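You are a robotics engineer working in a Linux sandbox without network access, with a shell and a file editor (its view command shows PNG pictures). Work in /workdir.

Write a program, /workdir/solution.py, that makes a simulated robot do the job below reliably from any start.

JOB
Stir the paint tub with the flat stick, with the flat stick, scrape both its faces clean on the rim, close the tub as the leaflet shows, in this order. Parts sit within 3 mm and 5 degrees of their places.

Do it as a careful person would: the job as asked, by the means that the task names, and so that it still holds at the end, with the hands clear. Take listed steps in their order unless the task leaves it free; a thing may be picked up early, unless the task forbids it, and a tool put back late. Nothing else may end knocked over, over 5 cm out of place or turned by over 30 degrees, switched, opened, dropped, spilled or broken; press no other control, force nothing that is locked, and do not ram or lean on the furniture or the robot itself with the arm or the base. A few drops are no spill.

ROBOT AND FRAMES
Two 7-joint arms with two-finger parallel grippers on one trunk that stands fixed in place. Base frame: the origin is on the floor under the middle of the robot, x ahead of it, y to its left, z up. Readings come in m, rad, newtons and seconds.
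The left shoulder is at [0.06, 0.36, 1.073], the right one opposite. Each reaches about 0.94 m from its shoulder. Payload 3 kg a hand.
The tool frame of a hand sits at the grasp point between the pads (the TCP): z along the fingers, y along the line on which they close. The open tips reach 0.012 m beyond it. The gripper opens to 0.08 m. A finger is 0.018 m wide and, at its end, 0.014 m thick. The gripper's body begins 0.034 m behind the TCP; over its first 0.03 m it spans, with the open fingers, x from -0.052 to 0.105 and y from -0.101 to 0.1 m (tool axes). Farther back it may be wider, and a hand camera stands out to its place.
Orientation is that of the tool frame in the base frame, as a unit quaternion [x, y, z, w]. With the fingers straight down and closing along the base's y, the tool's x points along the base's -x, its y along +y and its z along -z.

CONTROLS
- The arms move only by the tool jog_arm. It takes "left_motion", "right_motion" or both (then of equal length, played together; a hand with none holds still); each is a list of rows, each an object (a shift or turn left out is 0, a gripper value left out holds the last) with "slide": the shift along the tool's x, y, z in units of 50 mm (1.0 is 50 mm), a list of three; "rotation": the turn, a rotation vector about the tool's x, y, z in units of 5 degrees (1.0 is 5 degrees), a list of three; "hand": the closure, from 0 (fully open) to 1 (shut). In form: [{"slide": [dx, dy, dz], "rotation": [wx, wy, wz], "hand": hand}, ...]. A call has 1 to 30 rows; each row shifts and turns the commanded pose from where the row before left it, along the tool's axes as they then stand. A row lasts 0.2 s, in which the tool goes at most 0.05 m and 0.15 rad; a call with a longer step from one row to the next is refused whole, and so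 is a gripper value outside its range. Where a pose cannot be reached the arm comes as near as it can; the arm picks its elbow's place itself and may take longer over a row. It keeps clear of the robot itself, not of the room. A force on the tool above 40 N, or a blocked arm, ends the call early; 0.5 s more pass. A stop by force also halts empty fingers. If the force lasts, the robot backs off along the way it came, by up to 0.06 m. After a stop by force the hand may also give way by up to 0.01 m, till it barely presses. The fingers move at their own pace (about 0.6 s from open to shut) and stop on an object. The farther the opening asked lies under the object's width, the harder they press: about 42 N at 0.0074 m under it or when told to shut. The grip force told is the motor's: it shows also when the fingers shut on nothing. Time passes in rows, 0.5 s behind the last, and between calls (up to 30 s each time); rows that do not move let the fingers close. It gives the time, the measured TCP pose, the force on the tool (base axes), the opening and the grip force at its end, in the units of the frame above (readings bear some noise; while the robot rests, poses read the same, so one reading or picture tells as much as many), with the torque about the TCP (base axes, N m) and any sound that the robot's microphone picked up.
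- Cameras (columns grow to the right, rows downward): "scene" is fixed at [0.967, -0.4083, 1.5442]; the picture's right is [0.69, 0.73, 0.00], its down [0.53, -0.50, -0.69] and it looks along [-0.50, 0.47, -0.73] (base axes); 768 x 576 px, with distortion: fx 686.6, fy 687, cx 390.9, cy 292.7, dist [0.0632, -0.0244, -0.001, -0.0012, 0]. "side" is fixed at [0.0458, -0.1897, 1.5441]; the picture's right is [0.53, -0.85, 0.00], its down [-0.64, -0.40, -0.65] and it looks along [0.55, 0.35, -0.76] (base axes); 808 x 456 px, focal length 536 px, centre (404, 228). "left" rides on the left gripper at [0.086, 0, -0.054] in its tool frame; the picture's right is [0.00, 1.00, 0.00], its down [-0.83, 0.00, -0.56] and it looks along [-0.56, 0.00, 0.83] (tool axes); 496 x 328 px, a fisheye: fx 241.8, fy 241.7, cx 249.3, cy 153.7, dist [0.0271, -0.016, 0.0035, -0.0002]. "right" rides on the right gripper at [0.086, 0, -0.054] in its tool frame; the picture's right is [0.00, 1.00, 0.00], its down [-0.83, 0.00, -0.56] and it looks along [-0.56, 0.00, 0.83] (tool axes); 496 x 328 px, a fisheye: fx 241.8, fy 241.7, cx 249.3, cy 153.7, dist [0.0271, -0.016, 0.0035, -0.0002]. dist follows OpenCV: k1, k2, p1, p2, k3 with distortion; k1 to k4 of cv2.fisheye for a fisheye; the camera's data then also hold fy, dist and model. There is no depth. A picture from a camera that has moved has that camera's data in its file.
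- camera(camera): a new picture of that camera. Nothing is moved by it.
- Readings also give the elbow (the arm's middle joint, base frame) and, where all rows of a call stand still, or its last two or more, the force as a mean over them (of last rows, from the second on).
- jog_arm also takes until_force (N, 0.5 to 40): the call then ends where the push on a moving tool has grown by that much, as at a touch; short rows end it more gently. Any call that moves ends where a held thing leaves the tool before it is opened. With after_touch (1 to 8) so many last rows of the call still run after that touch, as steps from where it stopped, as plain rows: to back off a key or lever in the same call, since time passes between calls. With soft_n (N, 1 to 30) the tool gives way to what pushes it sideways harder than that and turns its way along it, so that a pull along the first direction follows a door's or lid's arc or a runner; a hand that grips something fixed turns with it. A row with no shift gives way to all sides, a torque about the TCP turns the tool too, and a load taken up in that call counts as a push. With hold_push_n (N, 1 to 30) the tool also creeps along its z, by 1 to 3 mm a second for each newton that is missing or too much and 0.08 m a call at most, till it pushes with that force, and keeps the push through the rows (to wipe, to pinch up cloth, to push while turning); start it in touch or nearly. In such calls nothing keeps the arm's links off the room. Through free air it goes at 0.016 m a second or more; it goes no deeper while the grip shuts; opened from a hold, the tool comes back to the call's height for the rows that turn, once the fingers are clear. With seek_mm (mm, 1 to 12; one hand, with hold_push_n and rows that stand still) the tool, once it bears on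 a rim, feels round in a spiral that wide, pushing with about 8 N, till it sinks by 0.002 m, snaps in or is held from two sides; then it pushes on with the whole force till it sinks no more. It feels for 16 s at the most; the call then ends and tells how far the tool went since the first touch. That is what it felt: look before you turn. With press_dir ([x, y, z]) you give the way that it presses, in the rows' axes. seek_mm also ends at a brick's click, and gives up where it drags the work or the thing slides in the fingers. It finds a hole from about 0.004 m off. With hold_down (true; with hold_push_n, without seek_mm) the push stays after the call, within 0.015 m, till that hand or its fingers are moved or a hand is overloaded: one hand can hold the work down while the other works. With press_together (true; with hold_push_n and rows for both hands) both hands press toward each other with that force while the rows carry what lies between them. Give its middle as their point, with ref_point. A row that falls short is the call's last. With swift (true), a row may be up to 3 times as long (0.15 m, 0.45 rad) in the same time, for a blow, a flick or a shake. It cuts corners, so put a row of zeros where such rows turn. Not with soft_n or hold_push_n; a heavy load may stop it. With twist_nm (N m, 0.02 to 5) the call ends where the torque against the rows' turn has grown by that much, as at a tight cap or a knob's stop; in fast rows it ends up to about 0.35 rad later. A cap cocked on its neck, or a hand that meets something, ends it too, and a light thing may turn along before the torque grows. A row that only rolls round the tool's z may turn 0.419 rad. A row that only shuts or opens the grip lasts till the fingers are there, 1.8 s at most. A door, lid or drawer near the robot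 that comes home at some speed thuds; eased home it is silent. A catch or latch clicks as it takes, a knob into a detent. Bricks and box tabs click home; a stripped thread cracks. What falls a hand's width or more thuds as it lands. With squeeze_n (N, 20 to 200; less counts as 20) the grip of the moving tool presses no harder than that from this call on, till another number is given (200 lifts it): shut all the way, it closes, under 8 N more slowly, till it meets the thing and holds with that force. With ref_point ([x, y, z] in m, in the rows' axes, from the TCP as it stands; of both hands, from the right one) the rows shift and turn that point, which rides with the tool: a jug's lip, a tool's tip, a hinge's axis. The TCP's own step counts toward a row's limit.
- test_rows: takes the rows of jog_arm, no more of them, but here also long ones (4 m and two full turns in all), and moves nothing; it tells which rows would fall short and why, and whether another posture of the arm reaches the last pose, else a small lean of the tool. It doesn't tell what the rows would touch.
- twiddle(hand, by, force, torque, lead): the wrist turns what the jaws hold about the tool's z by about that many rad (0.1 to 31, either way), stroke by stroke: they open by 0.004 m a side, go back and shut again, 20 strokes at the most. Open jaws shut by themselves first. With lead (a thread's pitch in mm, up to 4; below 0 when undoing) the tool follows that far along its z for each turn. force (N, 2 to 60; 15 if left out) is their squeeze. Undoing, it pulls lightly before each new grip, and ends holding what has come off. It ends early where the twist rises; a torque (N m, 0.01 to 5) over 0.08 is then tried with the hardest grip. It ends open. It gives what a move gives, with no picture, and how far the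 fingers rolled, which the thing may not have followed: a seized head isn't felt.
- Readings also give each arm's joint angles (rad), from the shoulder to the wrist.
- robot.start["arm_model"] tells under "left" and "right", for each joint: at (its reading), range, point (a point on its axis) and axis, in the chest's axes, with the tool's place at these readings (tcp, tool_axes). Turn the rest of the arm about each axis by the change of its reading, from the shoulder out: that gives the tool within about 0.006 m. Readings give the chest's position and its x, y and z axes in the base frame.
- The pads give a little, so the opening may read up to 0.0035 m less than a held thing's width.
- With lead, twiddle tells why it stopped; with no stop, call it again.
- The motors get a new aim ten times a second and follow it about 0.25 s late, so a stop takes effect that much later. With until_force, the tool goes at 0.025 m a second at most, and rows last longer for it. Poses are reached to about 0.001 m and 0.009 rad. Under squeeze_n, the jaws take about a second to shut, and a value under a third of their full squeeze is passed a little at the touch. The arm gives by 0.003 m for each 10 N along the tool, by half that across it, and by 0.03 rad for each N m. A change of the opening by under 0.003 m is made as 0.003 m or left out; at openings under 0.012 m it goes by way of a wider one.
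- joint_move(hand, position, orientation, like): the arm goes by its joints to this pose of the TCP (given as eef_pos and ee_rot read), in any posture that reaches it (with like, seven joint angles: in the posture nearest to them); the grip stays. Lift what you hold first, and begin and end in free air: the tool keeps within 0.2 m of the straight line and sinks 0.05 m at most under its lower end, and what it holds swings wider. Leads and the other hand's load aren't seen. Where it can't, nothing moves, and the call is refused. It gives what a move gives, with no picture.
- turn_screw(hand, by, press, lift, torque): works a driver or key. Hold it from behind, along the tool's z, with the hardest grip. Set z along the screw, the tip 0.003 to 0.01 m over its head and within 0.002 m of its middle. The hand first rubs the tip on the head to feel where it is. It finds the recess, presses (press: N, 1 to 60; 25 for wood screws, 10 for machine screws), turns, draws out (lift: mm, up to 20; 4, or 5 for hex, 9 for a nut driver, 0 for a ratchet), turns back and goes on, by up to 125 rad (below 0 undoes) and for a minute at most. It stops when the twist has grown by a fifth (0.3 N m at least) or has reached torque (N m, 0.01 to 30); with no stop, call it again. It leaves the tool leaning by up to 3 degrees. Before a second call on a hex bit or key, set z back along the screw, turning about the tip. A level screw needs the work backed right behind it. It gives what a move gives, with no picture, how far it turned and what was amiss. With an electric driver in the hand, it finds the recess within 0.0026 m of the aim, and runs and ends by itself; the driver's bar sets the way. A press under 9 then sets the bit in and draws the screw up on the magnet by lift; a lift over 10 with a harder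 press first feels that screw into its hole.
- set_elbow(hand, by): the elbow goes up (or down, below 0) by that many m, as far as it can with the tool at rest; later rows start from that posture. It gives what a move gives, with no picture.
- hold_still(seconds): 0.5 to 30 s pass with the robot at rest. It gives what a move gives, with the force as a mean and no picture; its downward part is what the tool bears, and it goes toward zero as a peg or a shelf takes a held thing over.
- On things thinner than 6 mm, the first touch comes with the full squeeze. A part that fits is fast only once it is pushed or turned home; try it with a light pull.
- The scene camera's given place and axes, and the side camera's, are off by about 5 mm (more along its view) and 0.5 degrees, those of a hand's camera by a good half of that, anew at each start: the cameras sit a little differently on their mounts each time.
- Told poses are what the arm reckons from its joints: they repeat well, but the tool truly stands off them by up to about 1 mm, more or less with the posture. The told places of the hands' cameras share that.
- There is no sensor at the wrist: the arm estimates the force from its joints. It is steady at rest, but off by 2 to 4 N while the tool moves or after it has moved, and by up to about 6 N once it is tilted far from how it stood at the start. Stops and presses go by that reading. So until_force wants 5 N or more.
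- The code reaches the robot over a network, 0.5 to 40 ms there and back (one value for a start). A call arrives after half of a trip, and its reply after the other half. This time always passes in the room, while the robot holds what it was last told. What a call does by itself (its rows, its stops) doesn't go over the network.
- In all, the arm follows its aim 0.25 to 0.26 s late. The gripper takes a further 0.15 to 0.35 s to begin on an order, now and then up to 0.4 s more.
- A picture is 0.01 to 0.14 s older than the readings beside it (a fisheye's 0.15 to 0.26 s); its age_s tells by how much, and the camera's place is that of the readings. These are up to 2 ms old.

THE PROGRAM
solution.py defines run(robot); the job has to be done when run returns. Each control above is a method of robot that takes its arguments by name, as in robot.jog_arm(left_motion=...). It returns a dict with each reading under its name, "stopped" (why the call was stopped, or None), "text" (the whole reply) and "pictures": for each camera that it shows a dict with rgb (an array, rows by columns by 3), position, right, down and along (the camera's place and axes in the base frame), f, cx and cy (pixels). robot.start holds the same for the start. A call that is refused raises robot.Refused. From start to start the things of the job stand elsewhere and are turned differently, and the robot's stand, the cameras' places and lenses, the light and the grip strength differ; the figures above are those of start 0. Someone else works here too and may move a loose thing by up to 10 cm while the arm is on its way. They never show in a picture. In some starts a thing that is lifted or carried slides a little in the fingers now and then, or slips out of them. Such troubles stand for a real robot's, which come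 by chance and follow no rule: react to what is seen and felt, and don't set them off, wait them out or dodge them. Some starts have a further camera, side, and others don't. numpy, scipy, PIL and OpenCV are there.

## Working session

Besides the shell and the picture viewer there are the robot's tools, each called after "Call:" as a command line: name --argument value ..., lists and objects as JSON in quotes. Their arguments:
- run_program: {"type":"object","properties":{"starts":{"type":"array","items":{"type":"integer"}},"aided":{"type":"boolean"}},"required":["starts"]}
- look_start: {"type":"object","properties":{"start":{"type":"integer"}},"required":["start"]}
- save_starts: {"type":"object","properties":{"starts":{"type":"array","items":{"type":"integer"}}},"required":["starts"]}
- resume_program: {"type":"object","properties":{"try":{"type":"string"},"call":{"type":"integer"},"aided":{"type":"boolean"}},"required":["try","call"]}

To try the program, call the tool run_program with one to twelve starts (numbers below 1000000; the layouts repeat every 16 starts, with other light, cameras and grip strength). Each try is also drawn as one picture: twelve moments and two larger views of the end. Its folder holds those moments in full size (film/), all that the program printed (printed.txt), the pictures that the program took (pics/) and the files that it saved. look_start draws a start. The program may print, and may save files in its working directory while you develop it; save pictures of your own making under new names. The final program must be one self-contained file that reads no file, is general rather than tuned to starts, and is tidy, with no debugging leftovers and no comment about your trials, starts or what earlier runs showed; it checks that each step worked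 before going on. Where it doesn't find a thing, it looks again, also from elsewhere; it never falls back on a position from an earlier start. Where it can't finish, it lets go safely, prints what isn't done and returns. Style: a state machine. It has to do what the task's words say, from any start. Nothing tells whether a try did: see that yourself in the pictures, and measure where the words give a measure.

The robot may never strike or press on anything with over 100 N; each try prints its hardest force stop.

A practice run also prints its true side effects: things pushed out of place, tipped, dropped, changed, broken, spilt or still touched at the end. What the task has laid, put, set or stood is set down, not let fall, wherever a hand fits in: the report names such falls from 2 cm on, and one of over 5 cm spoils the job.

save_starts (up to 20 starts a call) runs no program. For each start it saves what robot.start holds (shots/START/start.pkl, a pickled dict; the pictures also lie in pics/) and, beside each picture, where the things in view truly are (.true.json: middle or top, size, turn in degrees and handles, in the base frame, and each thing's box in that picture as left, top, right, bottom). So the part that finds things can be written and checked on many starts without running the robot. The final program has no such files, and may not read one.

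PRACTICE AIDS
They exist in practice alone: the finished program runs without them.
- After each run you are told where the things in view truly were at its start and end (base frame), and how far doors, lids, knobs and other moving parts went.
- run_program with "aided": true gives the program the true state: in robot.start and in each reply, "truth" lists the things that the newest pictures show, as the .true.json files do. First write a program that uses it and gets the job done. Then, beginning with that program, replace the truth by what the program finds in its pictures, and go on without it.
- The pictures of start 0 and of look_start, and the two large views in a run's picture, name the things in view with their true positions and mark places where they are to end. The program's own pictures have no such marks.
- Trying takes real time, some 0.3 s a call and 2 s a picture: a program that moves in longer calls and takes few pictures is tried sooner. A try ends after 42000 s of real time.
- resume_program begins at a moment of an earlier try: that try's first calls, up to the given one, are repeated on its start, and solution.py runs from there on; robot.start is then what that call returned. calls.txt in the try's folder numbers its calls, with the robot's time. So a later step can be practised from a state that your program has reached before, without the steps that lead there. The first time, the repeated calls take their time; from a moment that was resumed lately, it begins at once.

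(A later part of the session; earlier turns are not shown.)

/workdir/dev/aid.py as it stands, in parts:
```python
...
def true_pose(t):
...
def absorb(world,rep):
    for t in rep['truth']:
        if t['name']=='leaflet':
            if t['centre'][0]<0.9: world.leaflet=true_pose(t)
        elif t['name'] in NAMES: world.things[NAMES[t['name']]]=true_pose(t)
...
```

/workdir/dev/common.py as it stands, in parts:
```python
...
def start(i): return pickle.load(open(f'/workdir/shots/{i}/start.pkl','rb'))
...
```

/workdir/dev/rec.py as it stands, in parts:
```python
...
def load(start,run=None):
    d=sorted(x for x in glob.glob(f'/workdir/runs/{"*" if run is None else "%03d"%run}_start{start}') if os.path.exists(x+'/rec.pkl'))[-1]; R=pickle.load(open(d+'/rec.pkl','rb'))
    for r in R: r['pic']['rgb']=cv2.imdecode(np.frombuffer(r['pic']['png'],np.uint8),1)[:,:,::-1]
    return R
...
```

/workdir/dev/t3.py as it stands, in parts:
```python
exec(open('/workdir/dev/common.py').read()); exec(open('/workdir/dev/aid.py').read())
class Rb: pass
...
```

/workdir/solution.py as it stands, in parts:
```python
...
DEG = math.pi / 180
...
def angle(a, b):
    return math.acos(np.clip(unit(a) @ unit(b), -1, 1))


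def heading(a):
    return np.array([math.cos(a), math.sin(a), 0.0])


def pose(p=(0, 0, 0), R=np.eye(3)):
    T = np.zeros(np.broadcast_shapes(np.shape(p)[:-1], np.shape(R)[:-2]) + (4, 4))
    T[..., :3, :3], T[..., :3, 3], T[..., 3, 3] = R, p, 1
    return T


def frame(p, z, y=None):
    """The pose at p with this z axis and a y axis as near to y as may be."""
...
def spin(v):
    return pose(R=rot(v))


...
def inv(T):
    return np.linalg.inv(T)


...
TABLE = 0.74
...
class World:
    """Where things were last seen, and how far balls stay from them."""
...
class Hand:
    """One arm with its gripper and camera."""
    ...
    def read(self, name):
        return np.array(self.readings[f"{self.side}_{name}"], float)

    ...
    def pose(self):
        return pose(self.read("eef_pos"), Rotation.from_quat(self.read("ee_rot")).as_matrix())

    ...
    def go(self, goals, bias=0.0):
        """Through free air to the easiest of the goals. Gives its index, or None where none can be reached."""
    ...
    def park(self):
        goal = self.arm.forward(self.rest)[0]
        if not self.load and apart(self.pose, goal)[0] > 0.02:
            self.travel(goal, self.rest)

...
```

View /workdir/my/m.png

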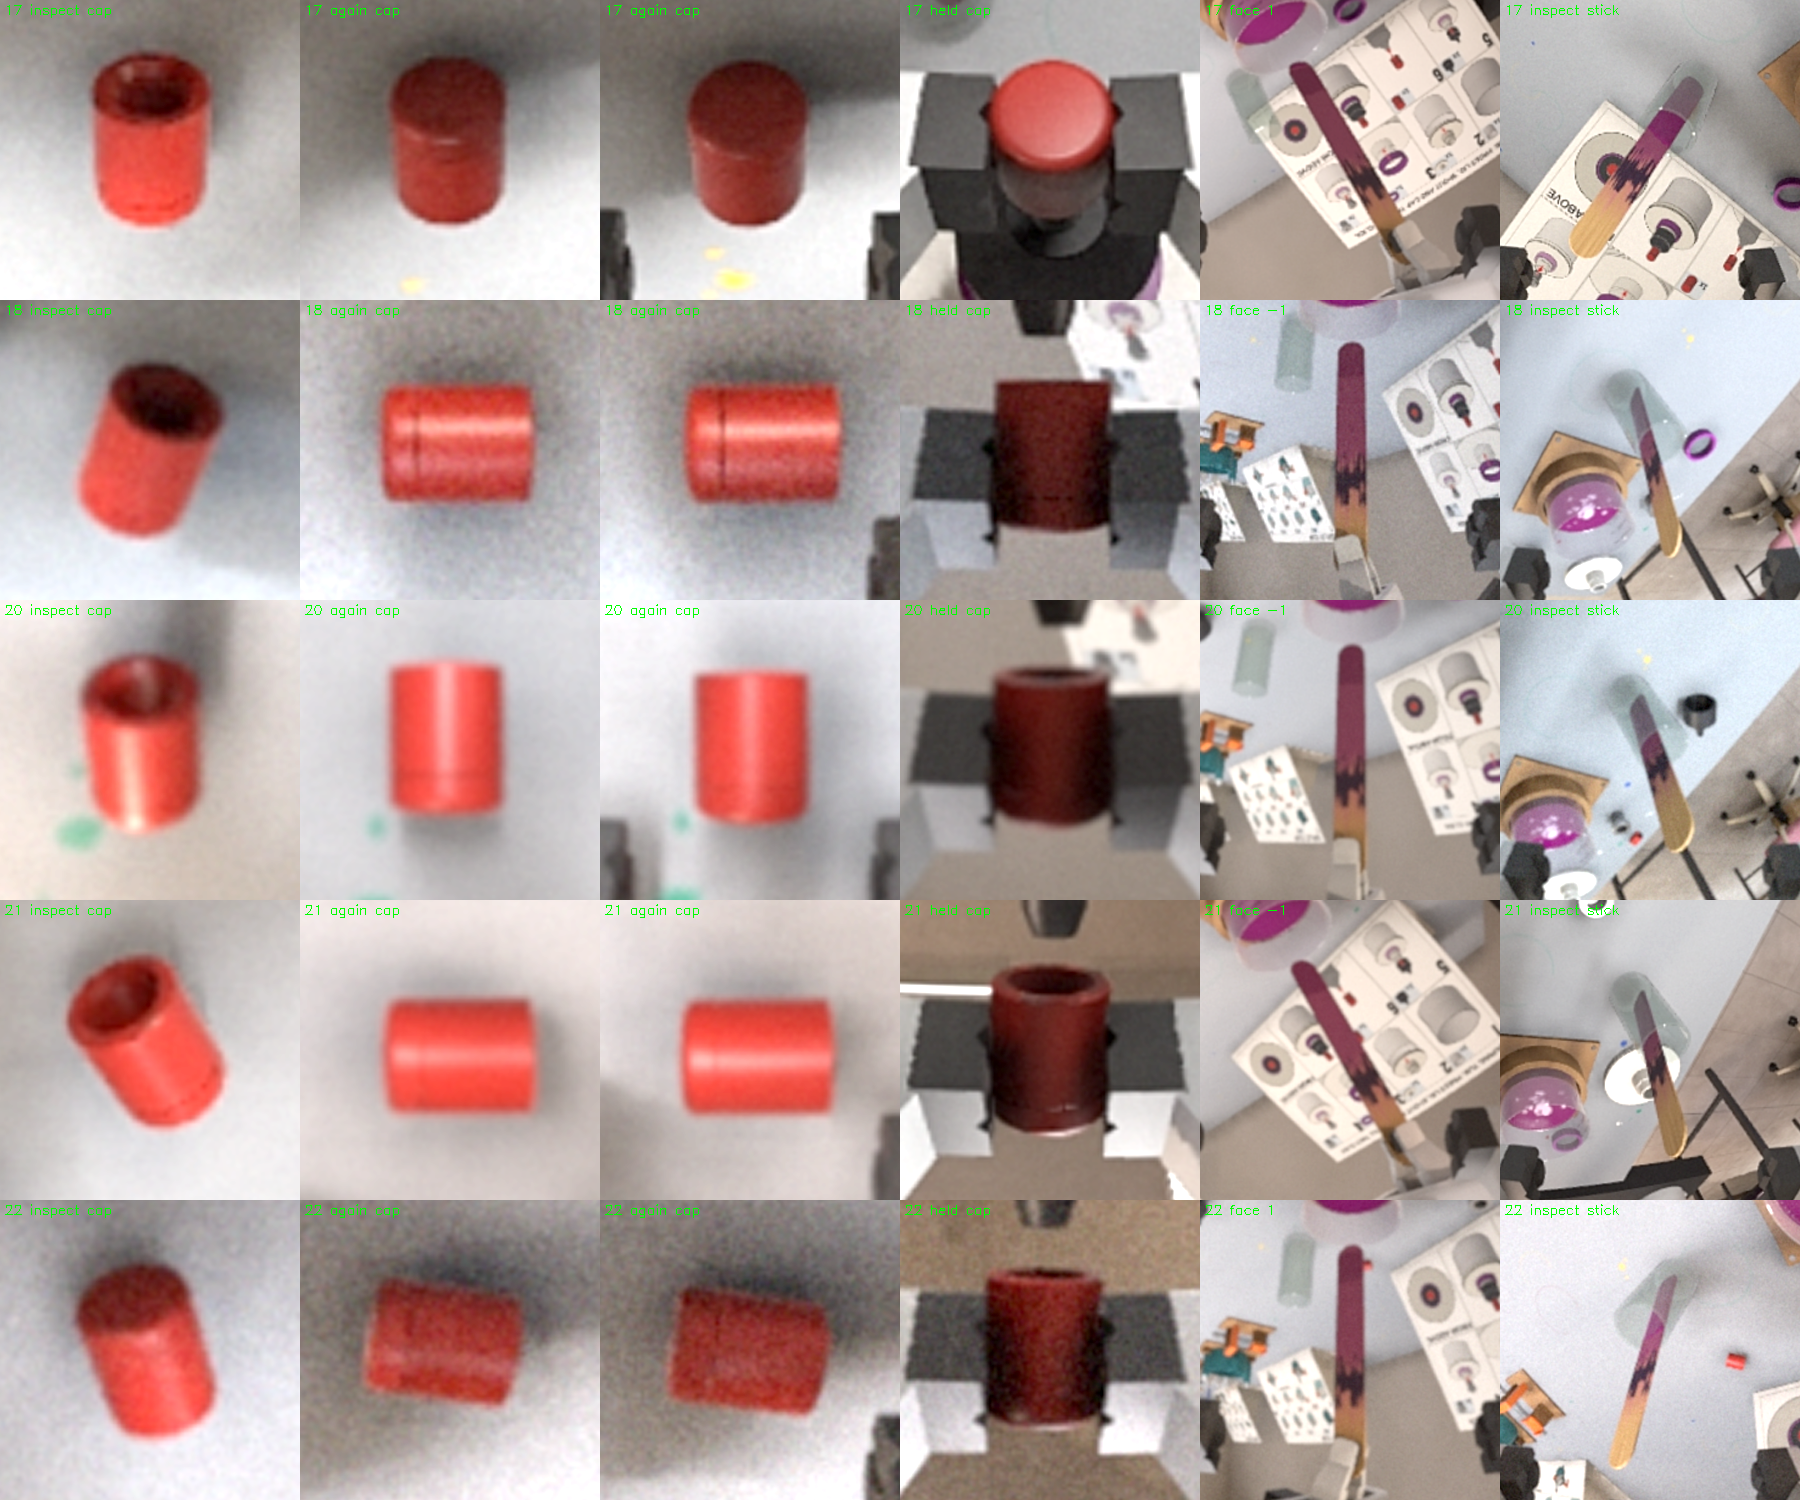

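```bash
cd /workdir && python3 - <<'E'
import pickle
for i in range(16):
    s=pickle.load(open(f'shots/{i}/start.pkl','rb')); print(i,s['left_eef_pos'],s['right_eef_pos'],s['chest position'],list(s['pictures']), s['pictures']['left']['rgb'].shape, s['pictures']['scene']['position'])
E
python3 - <<'E'
s=open('/workdir/dev/aid.py').read()
s=s.replace("world.leaflet=true_pose(t)","world.things['leaflet']=true_pose(t)")
open('/workdir/dev/aid.py','w').write(s)
E
cat > /workdir/dev/x10.py <<'E'
import pickle
def run(robot):
    w=World(); rd=dict(robot.start); L=Hand(robot,'left',w,rd); R=Hand(robot,'right',w,rd); L.other=R; R.other=L
    REC=[]; tw=World(); absorb(tw,robot.start)
    def shot(hand,tag):
        rep=robot.camera(camera=hand.side); absorb(tw,rep); pic=dict(rep['pictures'][hand.side])
        pic['png']=cv2.imencode('.png',pic.pop('rgb')[:,:,::-1])[1].tobytes()
        REC.append(dict(tag=tag,side=hand.side,pic=pic,tool=hand.pose,width=hand.width,load=None,in_hand=None,truth=dict(tw.things),time=hand.readings['time_s']))
    def obs(hand,target,eyes,tag,bias=0.0,rolls=range(0,360,30),wide=0):
        cams=np.array([frame(e,target-e,-Z+0.01*X)@spin(Z*r*DEG) for e in eyes for r in rolls])
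        i=hand.go(cams@inv(hand.mount),np.repeat(np.broadcast_to(bias,len(eyes)),len(rolls))+wide*cams[:,1,0]**2)
        if i is None: print('no view',tag,eyes[0]); return
        shot(hand,tag); print(tag,hand.side,hand.pose[:3,3],cams[i][:3,0],hand.readings['time_s']); return i//len(rolls)
    L.park(); R.park()
    for hand,y,ty in ((L,0.13,0.10),(R,-0.12,-0.02)):
        for x,tx in ((0.38,0.43),(0.56,0.58),(0.74,0.77)):
            obs(hand,np.array([tx,ty,TABLE]),[np.array([x,y,1.18])],'high',wide=1)
    w.things.update(tw.things); c=w.things['tub'][:3,3]; az=np.arange(0,360,15)*DEG
    for hand in (R,L):
        used=[]
        for k in range(3):
            bias=sum((4*np.exp(-(np.angle(np.exp(1j*(az-u)))/1.2)**2) for u in used),0*az)
            i=obs(hand,c+0.03*Z,[c+0.16*heading(a)+0.26*Z for a in az],'tub',bias,rolls=(180,))
            if i is not None: used.append(az[i])
    pickle.dump(REC,open('rec.pkl','wb'))
E
cd /workdir; cat src/[1-5]*.py dev/aid.py dev/x10.py > solution.py
```

```text
0 [0.4972, 0.2825, 1.1007] [0.4827, -0.2064, 1.0654] [0.0, -0.0, 1.073] ['scene', 'right', 'left', 'side'] (328, 496, 3) [ 0.967  -0.4083  1.5442]
1 [0.529, 0.2706, 1.0885] [0.5533, -0.2015, 1.1557] [0.0, 0.0001, 1.0729] ['scene', 'right', 'left', 'side'] (328, 496, 3) [ 1.061  -0.3999  1.5209]
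2 [0.5006, 0.2724, 1.1166] [0.5813, -0.2108, 1.1146] [-0.0001, 0.0, 1.0731] ['scene', 'right', 'left', 'side'] (328, 496, 3) [ 1.1953 -0.237   1.5302]
3 [0.5366, 0.2767, 1.1417] [0.6219, -0.2366, 1.1214] [-0.0, -0.0, 1.0729] ['scene', 'right', 'left', 'side'] (328, 496, 3) [ 1.0986 -0.3317  1.5544]
4 [0.4904, 0.2255, 1.0658] [0.5057, -0.1649, 1.1393] [-0.0001, 0.0, 1.073] ['scene', 'right', 'left', 'side'] (328, 496, 3) [ 0.9485 -0.3234  1.5729]
5 [0.597, 0.2927, 1.1465] [0.4619, -0.2518, 1.0924] [0.0, -0.0001, 1.073] ['scene', 'right', 'left', 'side'] (328, 496, 3) [ 1.3427e+00 -4.0000e-04  1.3766e+00]
6 [0.56, 0.2411, 1.0566] [0.6262, -0.3034, 1.0889] [-0.0001, 0.0, 1.0729] ['scene', 'right', 'left', 'side'] (328, 496, 3) [ 1.226  -0.3168  1.4181]
7 [0.4459, 0.3701, 1.0666] [0.5658, -0.1387, 1.0979] [-0.0001, 0.0, 1.0727] ['scene', 'right', 'left', 'side'] (328, 496, 3) [ 1.0289 -0.2985  1.4199]
8 [0.4761, 0.3337, 1.0667] [0.5284, -0.089, 1.1123] [0.0001, 0.0001, 1.0729] ['scene', 'right', 'left', 'side'] (328, 496, 3) [1.2893 0.0585 1.4633]
9 [0.4961, 0.2735, 1.0933] [0.5707, -0.1733, 1.1319] [0.0001, -0.0002, 1.073] ['scene', 'right', 'left', 'side'] (328, 496, 3) [ 1.1353 -0.3358  1.3801]
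10 [0.556, 0.2423, 1.1264] [0.6136, -0.139, 1.1011] [0.0, 0.0002, 1.0729] ['scene', 'right', 'left', 'side'] (328, 496, 3) [ 1.3617 -0.4122  1.7864]
11 [0.5416, 0.2816, 1.0665] [0.5327, -0.182, 1.098] [-0.0001, -0.0001, 1.073] ['scene', 'right', 'left', 'side'] (328, 496, 3) [ 0.9931 -0.1636  1.5378]
12 [0.4896, 0.2761, 1.0859] [0.5786, -0.1284, 1.1359] [-0.0001, 0.0001, 1.0731] ['scene', 'right', 'left', 'side'] (328, 496, 3) [ 1.326  -0.418   1.6474]
13 [0.4752, 0.2722, 1.1626] [0.6546, -0.1593, 1.0852] [-0.0001, -0.0, 1.073] ['scene', 'right', 'left', 'side'] (328, 496, 3) [ 1.1527 -0.2439  1.6163]
14 [0.5769, 0.1875, 1.114] [0.5163, -0.2254, 1.0572] [-0.0, 0.0001, 1.0731] ['scene', 'right', 'left', 'side'] (328, 496, 3) [ 1.2023 -0.3743  1.4038]
15 [0.6263, 0.295, 1.1073] [0.6067, -0.2721, 1.159] [-0.0001, 0.0001, 1.0729] ['scene', 'right', 'left', 'side'] (328, 496, 3) [-0.0919 -0.7473  1.5181]
```

Call:
run_program --starts '[32,33,34,35,36,37,38,39]' --aided true

```text
start 32: the program ran to its end; ended at 61 s after 37 calls; force stops 0; side effects: none; picture: runs/017_start32/film.png
truly, at the start (base frame, m): flat stick middle [0.682, 0.089, 0.849], turned -80.0 degrees; paint tub middle [0.56, 0.018, 0.786], turned 0.0 degrees; purple ring middle [0.409, 0.037, 0.746], turned 7.0 degrees; sieve middle [0.513, 0.142, 0.755], turned -89.0 degrees; tub lid middle [0.416, -0.095, 0.76], turned 171.0 degrees; spout middle [0.774, -0.023, 0.76], turned -125.0 degrees; spout cap middle [0.708, -0.084, 0.748], turned 80.0 degrees; leaflet middle [0.516, 0.347, 0.873], turned -9.0 degrees; yellow ring middle [0.375, 0.133, 0.746], turned 0.0 degrees
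truly, at the end (base frame, m): flat stick middle [0.682, 0.089, 0.849], turned -80.0 degrees; paint tub middle [0.56, 0.018, 0.786], turned 0.0 degrees; purple ring middle [0.409, 0.037, 0.746], turned 7.0 degrees; sieve middle [0.513, 0.142, 0.755], turned -89.0 degrees; tub lid middle [0.416, -0.095, 0.76], turned 171.0 degrees; spout middle [0.774, -0.023, 0.76], turned -125.0 degrees; spout cap middle [0.708, -0.084, 0.748], turned 80.0 degrees; drip glass middle [0.685, 0.072, 0.79], turned 10.0 degrees; green ring middle [0.335, 0.053, 0.746], turned 0.0 degrees; yellow ring middle [0.375, 0.133, 0.746], turned 0.0 degrees; leaflet middle [0.516, 0.347, 0.873], turned -9.0 degrees
high left [0.3877 0.0849 1.091 ] [ 0.9917 -0.0547  0.1164] 8.2
high left [0.5627 0.0842 1.0905] [ 0.9979 -0.0428  0.0483] 10.0
high left [0.7327 0.0866 1.0902] [ 0.9394 -0.3316  0.0867] 11.5
high right [ 0.3853 -0.0589  1.0986] [-0.988  -0.0821 -0.1309] 19.4
high right [ 0.5696 -0.0603  1.0995] [-0.988   0.1541 -0.0099] 21.2
high right [ 0.7345 -0.0611  1.0975] [-0.9585 -0.2568 -0.1237] 22.7
tub right [ 0.5769 -0.0532  0.9533] [-0.9622 -0.2721 -0.0096] 24.9
tub right [0.5087 0.0696 0.9531] [0.7143 0.6998 0.0071] 31.0
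tub right [0.6229 0.0545 0.9535] [ 0.4938 -0.8695  0.0049] 38.7
tub left [0.5069 0.0704 0.9527] [0.7143 0.6998 0.0071] 47.5
tub left [ 0.6242 -0.0201  0.9531] [-0.4938 -0.8695 -0.0049] 53.0
tub left [ 0.5066 -0.034   0.9527] [-0.7143  0.6998 -0.0071] 60.6

start 33: the program ran to its end; ended at 59 s after 38 calls; force stops 0; side effects: none; picture: runs/017_start33/film.png
truly, at the start (base frame, m): flat stick middle [0.61, 0.157, 0.849], turned -89.0 degrees; paint tub middle [0.51, 0.018, 0.786], turned 0.0 degrees; purple ring middle [0.426, 0.146, 0.746], turned 44.0 degrees; sieve middle [0.66, -0.087, 0.755], turned -91.0 degrees; tub lid middle [0.349, -0.099, 0.76], turned -83.0 degrees; spout middle [0.807, -0.066, 0.76], turned 177.0 degrees; spout cap middle [0.773, 0.062, 0.748], turned 60.0 degrees; leaflet middle [0.451, 0.318, 0.873], turned 5.0 degrees; drip glass middle [0.61, 0.14, 0.79], turned 1.0 degrees
truly, at the end (base frame, m): flat stick middle [0.61, 0.157, 0.849], turned -89.0 degrees; paint tub middle [0.51, 0.018, 0.786], turned 0.0 degrees; purple ring middle [0.426, 0.146, 0.746], turned 44.0 degrees; sieve middle [0.66, -0.087, 0.755], turned -91.0 degrees; tub lid middle [0.349, -0.099, 0.76], turned -83.0 degrees; spout middle [0.807, -0.066, 0.76], turned 177.0 degrees; spout cap middle [0.773, 0.062, 0.748], turned 60.0 degrees; green ring middle [0.285, 0.053, 0.746], turned 0.0 degrees; drip glass middle [0.61, 0.14, 0.79], turned 1.0 degrees; yellow ring middle [0.325, 0.133, 0.746], turned 0.0 degrees; leaflet middle [0.451, 0.318, 0.873], turned 5.0 degrees
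high left [0.3884 0.0835 1.0909] [ 0.9917 -0.0547  0.1164] 6.8
high left [0.5631 0.0845 1.0908] [ 0.9979 -0.0428  0.0483] 8.5
high left [0.7334 0.0863 1.0903] [ 0.9394 -0.3316  0.0867] 10.2
high right [ 0.385  -0.0587  1.0984] [-0.988  -0.0821 -0.1309] 17.5
high right [ 0.5701 -0.0596  1.098 ] [-0.988   0.1541 -0.0099] 19.5
high right [ 0.7345 -0.0604  1.0966] [-0.9585 -0.2568 -0.1237] 21.1
tub right [ 0.5284 -0.0529  0.9531] [-0.9622 -0.2721 -0.0096] 24.3
tub right [0.4584 0.0695 0.9526] [0.7143 0.6998 0.0071] 29.8
tub right [0.5731 0.0548 0.953 ] [ 0.4938 -0.8695  0.0049] 37.5
tub left [0.4568 0.0709 0.9531] [0.7143 0.6998 0.0071] 46.0
tub left [ 0.5734 -0.0201  0.9528] [-0.4938 -0.8695 -0.0049] 51.4
tub left [ 0.4565 -0.0337  0.9535] [-0.7143  0.6998 -0.0071] 59.1

start 34: the program ran to its end; ended at 60 s after 39 calls; force stops 0; side effects: none; picture: runs/017_start34/film.png
truly, at the start (base frame, m): flat stick middle [0.797, 0.105, 0.849], turned -73.0 degrees; paint tub middle [0.66, 0.068, 0.786], turned 0.0 degrees; purple ring middle [0.779, -0.059, 0.746], turned 153.0 degrees; sieve middle [0.667, -0.057, 0.755], turned -94.0 degrees; tub lid middle [0.466, -0.066, 0.76], turned 112.0 degrees; spout middle [0.511, 0.087, 0.76], turned 61.0 degrees; spout cap middle [0.545, 0.163, 0.748], turned -99.0 degrees; leaflet middle [0.674, 0.381, 0.873], turned 12.0 degrees; yellow ring middle [0.475, 0.183, 0.746], turned 0.0 degrees
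truly, at the end (base frame, m): flat stick middle [0.797, 0.105, 0.849], turned -73.0 degrees; paint tub middle [0.66, 0.068, 0.786], turned 0.0 degrees; purple ring middle [0.779, -0.059, 0.746], turned 153.0 degrees; sieve middle [0.667, -0.057, 0.755], turned -94.0 degrees; tub lid middle [0.466, -0.066, 0.76], turned 112.0 degrees; spout middle [0.511, 0.087, 0.76], turned 61.0 degrees; spout cap middle [0.545, 0.163, 0.748], turned -99.0 degrees; drip glass middle [0.802, 0.089, 0.79], turned 17.0 degrees; green ring middle [0.435, 0.103, 0.746], turned 0.0 degrees; yellow ring middle [0.475, 0.183, 0.746], turned 0.0 degrees; leaflet middle [0.674, 0.381, 0.873], turned 12.0 degrees
high left [0.3886 0.0847 1.0905] [ 0.9917 -0.0547  0.1164] 7.9
high left [0.5618 0.0835 1.0901] [ 0.9979 -0.0428  0.0483] 10.2
high left [0.7331 0.0862 1.0894] [ 0.9394 -0.3316  0.0867] 11.8
high right [ 0.3852 -0.0587  1.0975] [-0.988  -0.0821 -0.1309] 19.1
high right [ 0.5704 -0.0594  1.098 ] [-0.988   0.1541 -0.0099] 20.9
high right [ 0.7346 -0.0609  1.0974] [-0.9585 -0.2568 -0.1237] 22.4
tub right [ 0.6781 -0.0022  0.9536] [-0.9622 -0.2721 -0.0096] 23.8
tub right [0.6091 0.1198 0.9532] [0.7143 0.6998 0.0071] 29.1
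tub right [0.7296 0.0488 0.9528] [-0.2553 -0.9669 -0.0026] 36.8
tub left [0.595  0.1044 0.9536] [0.5063 0.8624 0.0051] 47.3
tub left [0.7315 0.0488 0.9532] [-0.2553 -0.9669 -0.0026] 52.6
tub left [0.6221 0.0041 0.9537] [-0.8722  0.4891 -0.0087] 60.3

start 35: the program ran to its end; ended at 58 s after 38 calls; force stops 0; side effects: none; picture: runs/017_start35/film.png
truly, at the start (base frame, m): flat stick middle [0.681, 0.022, 0.849], turned -122.0 degrees; paint tub middle [0.51, 0.018, 0.786], turned 0.0 degrees; purple ring middle [0.617, 0.128, 0.746], turned 34.0 degrees; sieve middle [0.808, 0.065, 0.755], turned -97.0 degrees; tub lid middle [0.342, -0.081, 0.76], turned 127.0 degrees; spout middle [0.543, -0.126, 0.76], turned 156.0 degrees; spout cap middle [0.729, -0.057, 0.748], turned -135.0 degrees; leaflet middle [0.458, 0.345, 0.873], turned -5.0 degrees; yellow ring middle [0.325, 0.133, 0.746], turned 0.0 degrees
truly, at the end (base frame, m): flat stick middle [0.681, 0.022, 0.849], turned -122.0 degrees; paint tub middle [0.51, 0.018, 0.786], turned 0.0 degrees; purple ring middle [0.617, 0.128, 0.746], turned 34.0 degrees; sieve middle [0.808, 0.065, 0.755], turned -97.0 degrees; tub lid middle [0.342, -0.081, 0.76], turned 127.0 degrees; spout middle [0.543, -0.126, 0.76], turned 156.0 degrees; spout cap middle [0.729, -0.057, 0.748], turned -135.0 degrees; drip glass middle [0.672, 0.007, 0.79], turned -32.0 degrees; green ring middle [0.285, 0.053, 0.746], turned 0.0 degrees; yellow ring middle [0.325, 0.133, 0.746], turned 0.0 degrees; leaflet middle [0.458, 0.345, 0.873], turned -5.0 degrees
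high left [0.3884 0.084  1.0913] [ 0.9917 -0.0547  0.1164] 6.9
high left [0.5629 0.0839 1.0908] [ 0.9979 -0.0428  0.0483] 8.4
high left [0.7327 0.0858 1.0904] [ 0.9394 -0.3316  0.0867] 10.1
high right [ 0.3849 -0.0587  1.098 ] [-0.988  -0.0821 -0.1309] 17.2
high right [ 0.5696 -0.0596  1.0983] [-0.988   0.1541 -0.0099] 19.1
high right [ 0.7345 -0.0608  1.0975] [-0.9585 -0.2568 -0.1237] 20.6
tub right [ 0.5276 -0.0525  0.9537] [-0.9622 -0.2721 -0.0096] 23.8
tub right [0.4585 0.0696 0.9533] [0.7143 0.6998 0.0071] 29.2
tub right [0.5733 0.0541 0.9533] [ 0.4938 -0.8695  0.0049] 36.9
tub left [0.4571 0.07   0.9529] [0.7143 0.6998 0.0071] 45.4
tub left [ 0.5737 -0.02    0.9534] [-0.4938 -0.8695 -0.0049] 50.8
tub left [ 0.4567 -0.0338  0.953 ] [-0.7143  0.6998 -0.0071] 58.4

start 36: the program ran to its end; ended at 63 s after 39 calls; force stops 0; side effects: none; picture: runs/017_start36/film.png
truly, at the start (base frame, m): flat stick middle [0.793, 0.121, 0.849], turned -89.0 degrees; paint tub middle [0.61, 0.118, 0.786], turned 0.0 degrees; purple ring middle [0.549, 0.231, 0.746], turned 130.0 degrees; sieve middle [0.615, 0.002, 0.755], turned -155.0 degrees; tub lid middle [0.415, -0.008, 0.76], turned -122.0 degrees; spout middle [0.81, 0.01, 0.76], turned -135.0 degrees; spout cap middle [0.575, -0.062, 0.748], turned -178.0 degrees; leaflet middle [0.591, 0.434, 0.873], turned 1.0 degrees; yellow ring middle [0.425, 0.233, 0.746], turned 0.0 degrees; green ring middle [0.385, 0.153, 0.746], turned 0.0 degrees; drip glass middle [0.793, 0.104, 0.79], turned 1.0 degrees
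truly, at the end (base frame, m): flat stick middle [0.793, 0.121, 0.849], turned -89.0 degrees; paint tub middle [0.61, 0.118, 0.786], turned 0.0 degrees; purple ring middle [0.549, 0.231, 0.746], turned 130.0 degrees; sieve middle [0.615, 0.002, 0.755], turned -155.0 degrees; tub lid middle [0.415, -0.008, 0.76], turned -122.0 degrees; spout middle [0.81, 0.01, 0.76], turned -135.0 degrees; spout cap middle [0.575, -0.062, 0.748], turned -178.0 degrees; drip glass middle [0.793, 0.104, 0.79], turned 1.0 degrees; green ring middle [0.385, 0.153, 0.746], turned 0.0 degrees; yellow ring middle [0.425, 0.233, 0.746], turned 0.0 degrees; leaflet middle [0.591, 0.434, 0.873], turned 1.0 degrees
high left [0.3874 0.0844 1.0907] [ 0.9917 -0.0547  0.1164] 9.9
high left [0.5622 0.084  1.0906] [ 0.9979 -0.0428  0.0483] 11.5
high left [0.7322 0.0865 1.0896] [ 0.9394 -0.3316  0.0867] 13.1
high right [ 0.3848 -0.0585  1.098 ] [-0.988  -0.0821 -0.1309] 21.5
high right [ 0.5699 -0.059   1.0987] [-0.988   0.1541 -0.0099] 24.0
high right [ 0.7343 -0.0603  1.0972] [-0.9585 -0.2568 -0.1237] 25.5
tub right [0.6273 0.0481 0.9538] [-0.9622 -0.2721 -0.0096] 27.1
tub right [0.5591 0.1689 0.9538] [0.7143 0.6998 0.0071] 32.4
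tub right [0.6826 0.1179 0.953 ] [ 0. -1. -0.] 39.4
tub left [0.5452 0.1548 0.9541] [0.5063 0.8624 0.0051] 49.6
tub left [0.6817 0.0988 0.9534] [-0.2553 -0.9669 -0.0026] 54.9
tub left [0.572  0.0543 0.954 ] [-0.8722  0.4891 -0.0087] 62.6

start 37: the program ran to its end; ended at 63 s after 40 calls; force stops 0; side effects: none; picture: runs/017_start37/film.png
truly, at the start (base frame, m): flat stick middle [0.647, -0.044, 0.849], turned -93.0 degrees; paint tub middle [0.51, 0.018, 0.786], turned 0.0 degrees; purple ring middle [0.389, -0.043, 0.746], turned 96.0 degrees; sieve middle [0.735, 0.012, 0.755], turned 51.0 degrees; tub lid middle [0.529, -0.123, 0.76], turned 87.0 degrees; spout middle [0.816, -0.049, 0.76], turned -123.0 degrees; spout cap middle [0.428, 0.114, 0.748], turned 17.0 degrees; leaflet middle [0.558, 0.335, 0.873], turned 15.0 degrees; drip glass middle [0.646, -0.062, 0.79], turned -3.0 degrees
truly, at the end (base frame, m): flat stick middle [0.647, -0.044, 0.849], turned -93.0 degrees; paint tub middle [0.51, 0.018, 0.786], turned 0.0 degrees; purple ring middle [0.389, -0.043, 0.746], turned 96.0 degrees; sieve middle [0.735, 0.012, 0.755], turned 51.0 degrees; tub lid middle [0.529, -0.123, 0.76], turned 87.0 degrees; spout middle [0.816, -0.049, 0.76], turned -123.0 degrees; spout cap middle [0.428, 0.114, 0.748], turned 17.0 degrees; drip glass middle [0.646, -0.062, 0.79], turned -3.0 degrees; green ring middle [0.285, 0.053, 0.746], turned 0.0 degrees; yellow ring middle [0.325, 0.133, 0.746], turned 0.0 degrees; leaflet middle [0.558, 0.335, 0.873], turned 15.0 degrees
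high left [0.3874 0.0836 1.0909] [ 0.9917 -0.0547  0.1164] 8.2
high left [0.5627 0.0837 1.091 ] [ 0.9979 -0.0428  0.0483] 9.8
high left [0.7331 0.0866 1.0903] [ 0.9394 -0.3316  0.0867] 11.4
high right [ 0.385  -0.0584  1.0982] [-0.988  -0.0821 -0.1309] 19.8
high right [ 0.57   -0.0597  1.099 ] [-0.988   0.1541 -0.0099] 21.6
high right [ 0.7347 -0.06    1.0972] [-0.9585 -0.2568 -0.1237] 23.2
tub right [ 0.528  -0.0519  0.9538] [-0.9622 -0.2721 -0.0096] 27.7
tub right [0.4586 0.0689 0.9523] [0.7143 0.6998 0.0071] 33.8
tub right [0.5734 0.0541 0.9528] [ 0.4938 -0.8695  0.0049] 41.5
tub left [0.4565 0.0703 0.9535] [0.7143 0.6998 0.0071] 50.0
tub left [ 0.5744 -0.0193  0.9529] [-0.4938 -0.8695 -0.0049] 55.3
tub left [ 0.4573 -0.0346  0.9538] [-0.7143  0.6998 -0.0071] 63.0

start 38: the program ran to its end; ended at 63 s after 38 calls; force stops 0; side effects: none; picture: runs/017_start38/film.png
truly, at the start (base frame, m): flat stick middle [0.785, 0.066, 0.849], turned -84.0 degrees; paint tub middle [0.61, 0.018, 0.786], turned 0.0 degrees; purple ring middle [0.473, 0.012, 0.746], turned -171.0 degrees; sieve middle [0.549, 0.163, 0.755], turned -96.0 degrees; tub lid middle [0.563, -0.122, 0.76], turned -63.0 degrees; spout middle [0.778, -0.113, 0.76], turned 31.0 degrees; spout cap middle [0.775, 0.164, 0.748], turned 142.0 degrees; leaflet middle [0.564, 0.309, 0.873], turned 2.0 degrees; green ring middle [0.385, 0.053, 0.746], turned 0.0 degrees; yellow ring middle [0.425, 0.133, 0.746], turned 0.0 degrees
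truly, at the end (base frame, m): flat stick middle [0.785, 0.066, 0.849], turned -84.0 degrees; paint tub middle [0.61, 0.018, 0.786], turned 0.0 degrees; purple ring middle [0.473, 0.012, 0.746], turned -171.0 degrees; sieve middle [0.549, 0.163, 0.755], turned -96.0 degrees; tub lid middle [0.563, -0.122, 0.76], turned -63.0 degrees; spout middle [0.778, -0.113, 0.76], turned 31.0 degrees; spout cap middle [0.775, 0.164, 0.748], turned 142.0 degrees; drip glass middle [0.787, 0.049, 0.79], turned 6.0 degrees; green ring middle [0.385, 0.053, 0.746], turned 0.0 degrees; yellow ring middle [0.425, 0.133, 0.746], turned 0.0 degrees; leaflet middle [0.564, 0.309, 0.873], turned 2.0 degrees
high left [0.3884 0.0841 1.0906] [ 0.9917 -0.0547  0.1164] 8.5
high left [0.5631 0.0838 1.0909] [ 0.9979 -0.0428  0.0483] 10.1
high left [0.7331 0.0865 1.0893] [ 0.9394 -0.3316  0.0867] 11.8
high right [ 0.3846 -0.0589  1.0979] [-0.988  -0.0821 -0.1309] 19.7
high right [ 0.5691 -0.0591  1.099 ] [-0.988   0.1541 -0.0099] 22.3
high right [ 0.734  -0.0599  1.0973] [-0.9585 -0.2568 -0.1237] 23.9
tub right [ 0.6271 -0.0524  0.9537] [-0.9622 -0.2721 -0.0096] 25.8
tub right [0.5583 0.0704 0.9539] [0.7143 0.6998 0.0071] 31.2
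tub right [0.6726 0.0543 0.9534] [ 0.4938 -0.8695  0.0049] 38.9
tub left [0.5455 0.0556 0.9528] [0.5063 0.8624 0.0051] 49.1
tub left [ 0.6817 -0.0011  0.9534] [-0.2553 -0.9669 -0.0026] 55.3
tub left [ 0.5715 -0.0466  0.9539] [-0.8722  0.4891 -0.0087] 63.1

start 39: the program ran to its end; ended at 64 s after 42 calls; force stops 0; side effects: none; picture: runs/017_start39/film.png
truly, at the start (base frame, m): flat stick middle [0.672, 0.07, 0.849], turned -61.0 degrees; paint tub middle [0.56, 0.118, 0.786], turned 0.0 degrees; purple ring middle [0.469, 0.233, 0.746], turned 56.0 degrees; sieve middle [0.568, 0.242, 0.755], turned 176.0 degrees; tub lid middle [0.42, 0.04, 0.76], turned 0.0 degrees; spout middle [0.641, 0.248, 0.76], turned -46.0 degrees; spout cap middle [0.575, -0.042, 0.748], turned -149.0 degrees; leaflet middle [0.563, 0.429, 0.873], turned 2.0 degrees; yellow ring middle [0.375, 0.233, 0.746], turned 0.0 degrees; green ring middle [0.335, 0.153, 0.746], turned 0.0 degrees; drip glass middle [0.68, 0.054, 0.79], turned 29.0 degrees
truly, at the end (base frame, m): flat stick middle [0.672, 0.07, 0.849], turned -61.0 degrees; paint tub middle [0.56, 0.118, 0.786], turned 0.0 degrees; purple ring middle [0.469, 0.233, 0.746], turned 56.0 degrees; sieve middle [0.568, 0.242, 0.755], turned 176.0 degrees; tub lid middle [0.42, 0.04, 0.76], turned 0.0 degrees; spout middle [0.641, 0.248, 0.76], turned -46.0 degrees; spout cap middle [0.575, -0.042, 0.748], turned -149.0 degrees; drip glass middle [0.68, 0.054, 0.79], turned 29.0 degrees; green ring middle [0.335, 0.153, 0.746], turned 0.0 degrees; yellow ring middle [0.375, 0.233, 0.746], turned 0.0 degrees; leaflet middle [0.563, 0.429, 0.873], turned 2.0 degrees
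high left [0.3873 0.0834 1.0907] [ 0.9917 -0.0547  0.1164] 8.5
high left [0.5624 0.0842 1.0905] [ 0.9979 -0.0428  0.0483] 10.0
high left [0.7325 0.0864 1.0899] [ 0.9394 -0.3316  0.0867] 11.6
high right [ 0.385  -0.0601  1.0987] [-0.988  -0.0821 -0.1309] 19.4
high right [ 0.5692 -0.0596  1.0989] [-0.988   0.1541 -0.0099] 22.0
high right [ 0.7337 -0.0609  1.0973] [-0.9585 -0.2568 -0.1237] 23.5
tub right [0.5779 0.0473 0.9532] [-0.9622 -0.2721 -0.0096] 25.4
tub right [0.5077 0.1696 0.9533] [0.7143 0.6998 0.0071] 30.7
tub right [0.6113 0.1697 0.9525] [ 0.6999 -0.7142  0.007 ] 38.6
tub left [0.4955 0.1547 0.9528] [0.5063 0.8624 0.0051] 47.9
tub left [0.6322 0.0989 0.953 ] [-0.2553 -0.9669 -0.0026] 54.3
tub left [0.5223 0.0537 0.9533] [-0.8722  0.4891 -0.0087] 63.8
```

```bash
cd /workdir; sed -i "s/shot(hand,tag); print(tag,hand.side,hand.pose\[:3,3\],cams\[i\]\[:3,0\],hand.readings\['time_s'\]);/shot(hand,tag);/" dev/x10.py; cat src/[1-5]*.py dev/aid.py dev/x10.py > solution.py
```

```text
(no output)
```

Call:
run_program --starts '[40,41,42,43,44,45,46,47]' --aided true

```text
start 40: the program ran to its end; ended at 53 s after 37 calls; force stops 0; side effects: none; picture: runs/018_start40/film.png
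truly, at the start (base frame, m): flat stick middle [0.775, 0.229, 0.849], turned -70.0 degrees; paint tub middle [0.66, 0.118, 0.786], turned 0.0 degrees; purple ring middle [0.562, 0.223, 0.746], turned 123.0 degrees; sieve middle [0.817, 0.046, 0.755], turned -10.0 degrees; tub lid middle [0.565, -0.058, 0.76], turned 39.0 degrees; spout middle [0.695, 0.206, 0.76], turned -159.0 degrees; spout cap middle [0.698, -0.044, 0.748], turned 19.0 degrees; yellow ring middle [0.475, 0.233, 0.746], turned 0.0 degrees; leaflet middle [0.662, 0.435, 0.873], turned 12.0 degrees; green ring middle [0.435, 0.153, 0.746], turned 0.0 degrees; drip glass middle [0.781, 0.212, 0.79], turned 20.0 degrees
truly, at the end (base frame, m): flat stick middle [0.775, 0.229, 0.849], turned -70.0 degrees; paint tub middle [0.66, 0.118, 0.786], turned 0.0 degrees; purple ring middle [0.562, 0.223, 0.746], turned 123.0 degrees; sieve middle [0.817, 0.046, 0.755], turned -10.0 degrees; tub lid middle [0.565, -0.058, 0.76], turned 39.0 degrees; spout middle [0.695, 0.206, 0.76], turned -159.0 degrees; spout cap middle [0.698, -0.044, 0.748], turned 19.0 degrees; drip glass middle [0.781, 0.212, 0.79], turned 20.0 degrees; green ring middle [0.435, 0.153, 0.746], turned 0.0 degrees; yellow ring middle [0.475, 0.233, 0.746], turned 0.0 degrees; leaflet middle [0.662, 0.435, 0.873], turned 12.0 degrees

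start 41: the program ran to its end; ended at 63 s after 39 calls; force stops 0; side effects: none; picture: runs/018_start41/film.png
truly, at the start (base frame, m): flat stick middle [0.671, 0.126, 0.849], turned -105.0 degrees; paint tub middle [0.51, 0.018, 0.786], turned 0.0 degrees; purple ring middle [0.57, 0.148, 0.746], turned -111.0 degrees; sieve middle [0.466, 0.178, 0.755], turned 77.0 degrees; tub lid middle [0.48, -0.134, 0.76], turned 92.0 degrees; spout middle [0.707, -0.015, 0.76], turned -72.0 degrees; spout cap middle [0.65, -0.033, 0.748], turned 78.0 degrees; leaflet middle [0.57, 0.342, 0.873], turned -9.0 degrees; drip glass middle [0.667, 0.109, 0.79], turned -15.0 degrees
truly, at the end (base frame, m): flat stick middle [0.671, 0.126, 0.849], turned -105.0 degrees; paint tub middle [0.51, 0.018, 0.786], turned 0.0 degrees; purple ring middle [0.57, 0.148, 0.746], turned -111.0 degrees; sieve middle [0.466, 0.178, 0.755], turned 77.0 degrees; tub lid middle [0.48, -0.134, 0.76], turned 92.0 degrees; spout middle [0.707, -0.015, 0.76], turned -72.0 degrees; spout cap middle [0.65, -0.033, 0.748], turned 78.0 degrees; green ring middle [0.285, 0.053, 0.746], turned 0.0 degrees; yellow ring middle [0.325, 0.133, 0.746], turned 0.0 degrees; drip glass middle [0.667, 0.109, 0.79], turned -15.0 degrees; leaflet middle [0.57, 0.342, 0.873], turned -9.0 degrees

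start 42: the program ran to its end; ended at 65 s after 38 calls; force stops 0; side effects: none; picture: runs/018_start42/film.png
truly, at the start (base frame, m): flat stick middle [0.658, 0.191, 0.849], turned -127.0 degrees; paint tub middle [0.56, 0.068, 0.786], turned 0.0 degrees; purple ring middle [0.38, -0.001, 0.746], turned -44.0 degrees; sieve middle [0.855, -0.011, 0.755], turned -138.0 degrees; tub lid middle [0.547, -0.081, 0.76], turned -16.0 degrees; spout middle [0.738, -0.067, 0.76], turned 26.0 degrees; spout cap middle [0.515, 0.2, 0.748], turned -147.0 degrees; leaflet middle [0.542, 0.373, 0.873], turned 1.0 degrees; drip glass middle [0.648, 0.177, 0.79], turned -37.0 degrees; yellow ring middle [0.375, 0.183, 0.746], turned 0.0 degrees; green ring middle [0.335, 0.103, 0.746], turned 0.0 degrees
truly, at the end (base frame, m): flat stick middle [0.658, 0.191, 0.849], turned -127.0 degrees; paint tub middle [0.56, 0.068, 0.786], turned 0.0 degrees; purple ring middle [0.38, -0.001, 0.746], turned -44.0 degrees; sieve middle [0.855, -0.011, 0.755], turned -138.0 degrees; tub lid middle [0.547, -0.081, 0.76], turned -16.0 degrees; spout middle [0.738, -0.067, 0.76], turned 26.0 degrees; spout cap middle [0.515, 0.2, 0.748], turned -147.0 degrees; drip glass middle [0.648, 0.177, 0.79], turned -37.0 degrees; green ring middle [0.335, 0.103, 0.746], turned 0.0 degrees; yellow ring middle [0.375, 0.183, 0.746], turned 0.0 degrees; leaflet middle [0.542, 0.373, 0.873], turned 1.0 degrees

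start 43: the program ran to its end; ended at 61 s after 39 calls; force stops 0; side effects: none; picture: runs/018_start43/film.png
truly, at the start (base frame, m): flat stick middle [0.687, 0.104, 0.849], turned -64.0 degrees; paint tub middle [0.51, 0.018, 0.786], turned 0.0 degrees; purple ring middle [0.301, -0.042, 0.746], turned -152.0 degrees; sieve middle [0.77, 0.108, 0.755], turned 110.0 degrees; tub lid middle [0.658, -0.124, 0.76], turned 82.0 degrees; spout middle [0.559, 0.124, 0.756], turned 87.0 degrees; spout cap middle [0.622, 0.101, 0.748], turned 54.0 degrees; leaflet middle [0.484, 0.329, 0.873], turned 7.0 degrees; drip glass middle [0.694, 0.089, 0.79], turned 26.0 degrees
truly, at the end (base frame, m): flat stick middle [0.687, 0.104, 0.849], turned -64.0 degrees; paint tub middle [0.51, 0.018, 0.786], turned 0.0 degrees; purple ring middle [0.301, -0.042, 0.746], turned -152.0 degrees; sieve middle [0.77, 0.108, 0.755], turned 110.0 degrees; tub lid middle [0.658, -0.124, 0.76], turned 82.0 degrees; spout middle [0.559, 0.124, 0.756], turned 87.0 degrees; spout cap middle [0.622, 0.101, 0.748], turned 54.0 degrees; green ring middle [0.285, 0.053, 0.746], turned 0.0 degrees; yellow ring middle [0.325, 0.133, 0.746], turned 0.0 degrees; drip glass middle [0.694, 0.089, 0.79], turned 26.0 degrees; leaflet middle [0.484, 0.329, 0.873], turned 7.0 degrees

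start 44: the program ran to its end; ended at 64 s after 39 calls; force stops 0; side effects: none; picture: runs/018_start44/film.png
truly, at the start (base frame, m): flat stick middle [0.531, 0.155, 0.849], turned -89.0 degrees; paint tub middle [0.51, 0.018, 0.786], turned 0.0 degrees; purple ring middle [0.402, 0.149, 0.746], turned 20.0 degrees; sieve middle [0.405, 0.037, 0.755], turned -106.0 degrees; tub lid middle [0.305, -0.044, 0.76], turned -1.0 degrees; spout middle [0.78, 0.045, 0.76], turned -32.0 degrees; spout cap middle [0.69, 0.062, 0.748], turned -165.0 degrees; leaflet middle [0.496, 0.338, 0.873], turned 6.0 degrees; drip glass middle [0.531, 0.138, 0.79], turned 1.0 degrees
truly, at the end (base frame, m): flat stick middle [0.531, 0.155, 0.849], turned -89.0 degrees; paint tub middle [0.51, 0.018, 0.786], turned 0.0 degrees; purple ring middle [0.402, 0.149, 0.746], turned 20.0 degrees; sieve middle [0.405, 0.037, 0.755], turned -106.0 degrees; tub lid middle [0.305, -0.044, 0.76], turned -1.0 degrees; spout middle [0.78, 0.045, 0.76], turned -32.0 degrees; spout cap middle [0.69, 0.062, 0.748], turned -165.0 degrees; drip glass middle [0.531, 0.138, 0.79], turned 1.0 degrees; green ring middle [0.285, 0.053, 0.746], turned 0.0 degrees; yellow ring middle [0.325, 0.133, 0.746], turned 0.0 degrees; leaflet middle [0.496, 0.338, 0.873], turned 6.0 degrees

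start 45: the program ran to its end; ended at 65 s after 40 calls; force stops 0; side effects: none; picture: runs/018_start45/film.png
truly, at the start (base frame, m): flat stick middle [0.832, 0.144, 0.849], turned -123.0 degrees; paint tub middle [0.66, 0.068, 0.786], turned 0.0 degrees; purple ring middle [0.554, 0.121, 0.746], turned -108.0 degrees; sieve middle [0.736, -0.098, 0.755], turned -30.0 degrees; tub lid middle [0.497, -0.074, 0.76], turned 130.0 degrees; spout middle [0.842, 0.02, 0.76], turned 36.0 degrees; spout cap middle [0.733, 0.163, 0.748], turned -138.0 degrees; leaflet middle [0.663, 0.347, 0.873], turned 6.0 degrees; yellow ring middle [0.475, 0.183, 0.746], turned 0.0 degrees; green ring middle [0.435, 0.103, 0.746], turned 0.0 degrees; drip glass middle [0.822, 0.13, 0.79], turned -33.0 degrees
truly, at the end (base frame, m): flat stick middle [0.832, 0.144, 0.849], turned -123.0 degrees; paint tub middle [0.66, 0.068, 0.786], turned 0.0 degrees; purple ring middle [0.554, 0.121, 0.746], turned -108.0 degrees; sieve middle [0.736, -0.098, 0.755], turned -30.0 degrees; tub lid middle [0.497, -0.074, 0.76], turned 130.0 degrees; spout middle [0.842, 0.02, 0.76], turned 36.0 degrees; spout cap middle [0.733, 0.163, 0.748], turned -138.0 degrees; drip glass middle [0.822, 0.13, 0.79], turned -33.0 degrees; green ring middle [0.435, 0.103, 0.746], turned 0.0 degrees; yellow ring middle [0.475, 0.183, 0.746], turned 0.0 degrees; leaflet middle [0.663, 0.347, 0.873], turned 6.0 degrees

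start 46: the program ran to its end; ended at 62 s after 39 calls; force stops 0; side effects: none; picture: runs/018_start46/film.png
truly, at the start (base frame, m): flat stick middle [0.789, -0.014, 0.849], turned -106.0 degrees; paint tub middle [0.61, 0.018, 0.786], turned 0.0 degrees; purple ring middle [0.609, -0.091, 0.746], turned -41.0 degrees; sieve middle [0.54, 0.14, 0.755], turned -167.0 degrees; tub lid middle [0.429, -0.098, 0.76], turned 145.0 degrees; spout middle [0.704, -0.089, 0.76], turned -75.0 degrees; spout cap middle [0.541, -0.109, 0.748], turned -155.0 degrees; leaflet middle [0.65, 0.322, 0.873], turned 2.0 degrees; yellow ring middle [0.425, 0.133, 0.746], turned 0.0 degrees; green ring middle [0.385, 0.053, 0.746], turned 0.0 degrees; drip glass middle [0.785, -0.031, 0.79], turned -16.0 degrees
truly, at the end (base frame, m): flat stick middle [0.789, -0.014, 0.849], turned -106.0 degrees; paint tub middle [0.61, 0.018, 0.786], turned 0.0 degrees; purple ring middle [0.609, -0.091, 0.746], turned -41.0 degrees; sieve middle [0.54, 0.14, 0.755], turned -167.0 degrees; tub lid middle [0.429, -0.098, 0.76], turned 145.0 degrees; spout middle [0.704, -0.089, 0.76], turned -75.0 degrees; spout cap middle [0.541, -0.109, 0.748], turned -155.0 degrees; drip glass middle [0.785, -0.031, 0.79], turned -16.0 degrees; green ring middle [0.385, 0.053, 0.746], turned 0.0 degrees; yellow ring middle [0.425, 0.133, 0.746], turned 0.0 degrees; leaflet middle [0.65, 0.322, 0.873], turned 2.0 degrees

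start 47: the program ran to its end; ended at 58 s after 37 calls; force stops 0; side effects: none; picture: runs/018_start47/film.png
truly, at the start (base frame, m): flat stick middle [0.773, 0.061, 0.849], turned -100.0 degrees; paint tub middle [0.61, 0.018, 0.786], turned 0.0 degrees; purple ring middle [0.676, -0.119, 0.746], turned -98.0 degrees; sieve middle [0.504, 0.026, 0.755], turned -6.0 degrees; tub lid middle [0.425, -0.095, 0.76], turned -127.0 degrees; spout middle [0.656, 0.142, 0.76], turned -153.0 degrees; spout cap middle [0.532, 0.128, 0.748], turned 121.0 degrees; leaflet middle [0.656, 0.319, 0.873], turned 5.0 degrees; yellow ring middle [0.425, 0.133, 0.746], turned 0.0 degrees
truly, at the end (base frame, m): flat stick middle [0.773, 0.061, 0.849], turned -100.0 degrees; paint tub middle [0.61, 0.018, 0.786], turned 0.0 degrees; purple ring middle [0.676, -0.119, 0.746], turned -98.0 degrees; sieve middle [0.504, 0.026, 0.755], turned -6.0 degrees; tub lid middle [0.425, -0.095, 0.76], turned -127.0 degrees; spout middle [0.656, 0.142, 0.76], turned -153.0 degrees; spout cap middle [0.532, 0.128, 0.748], turned 121.0 degrees; drip glass middle [0.77, 0.043, 0.79], turned -10.0 degrees; green ring middle [0.385, 0.053, 0.746], turned 0.0 degrees; yellow ring middle [0.425, 0.133, 0.746], turned 0.0 degrees; leaflet middle [0.656, 0.319, 0.873], turned 5.0 degrees
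```

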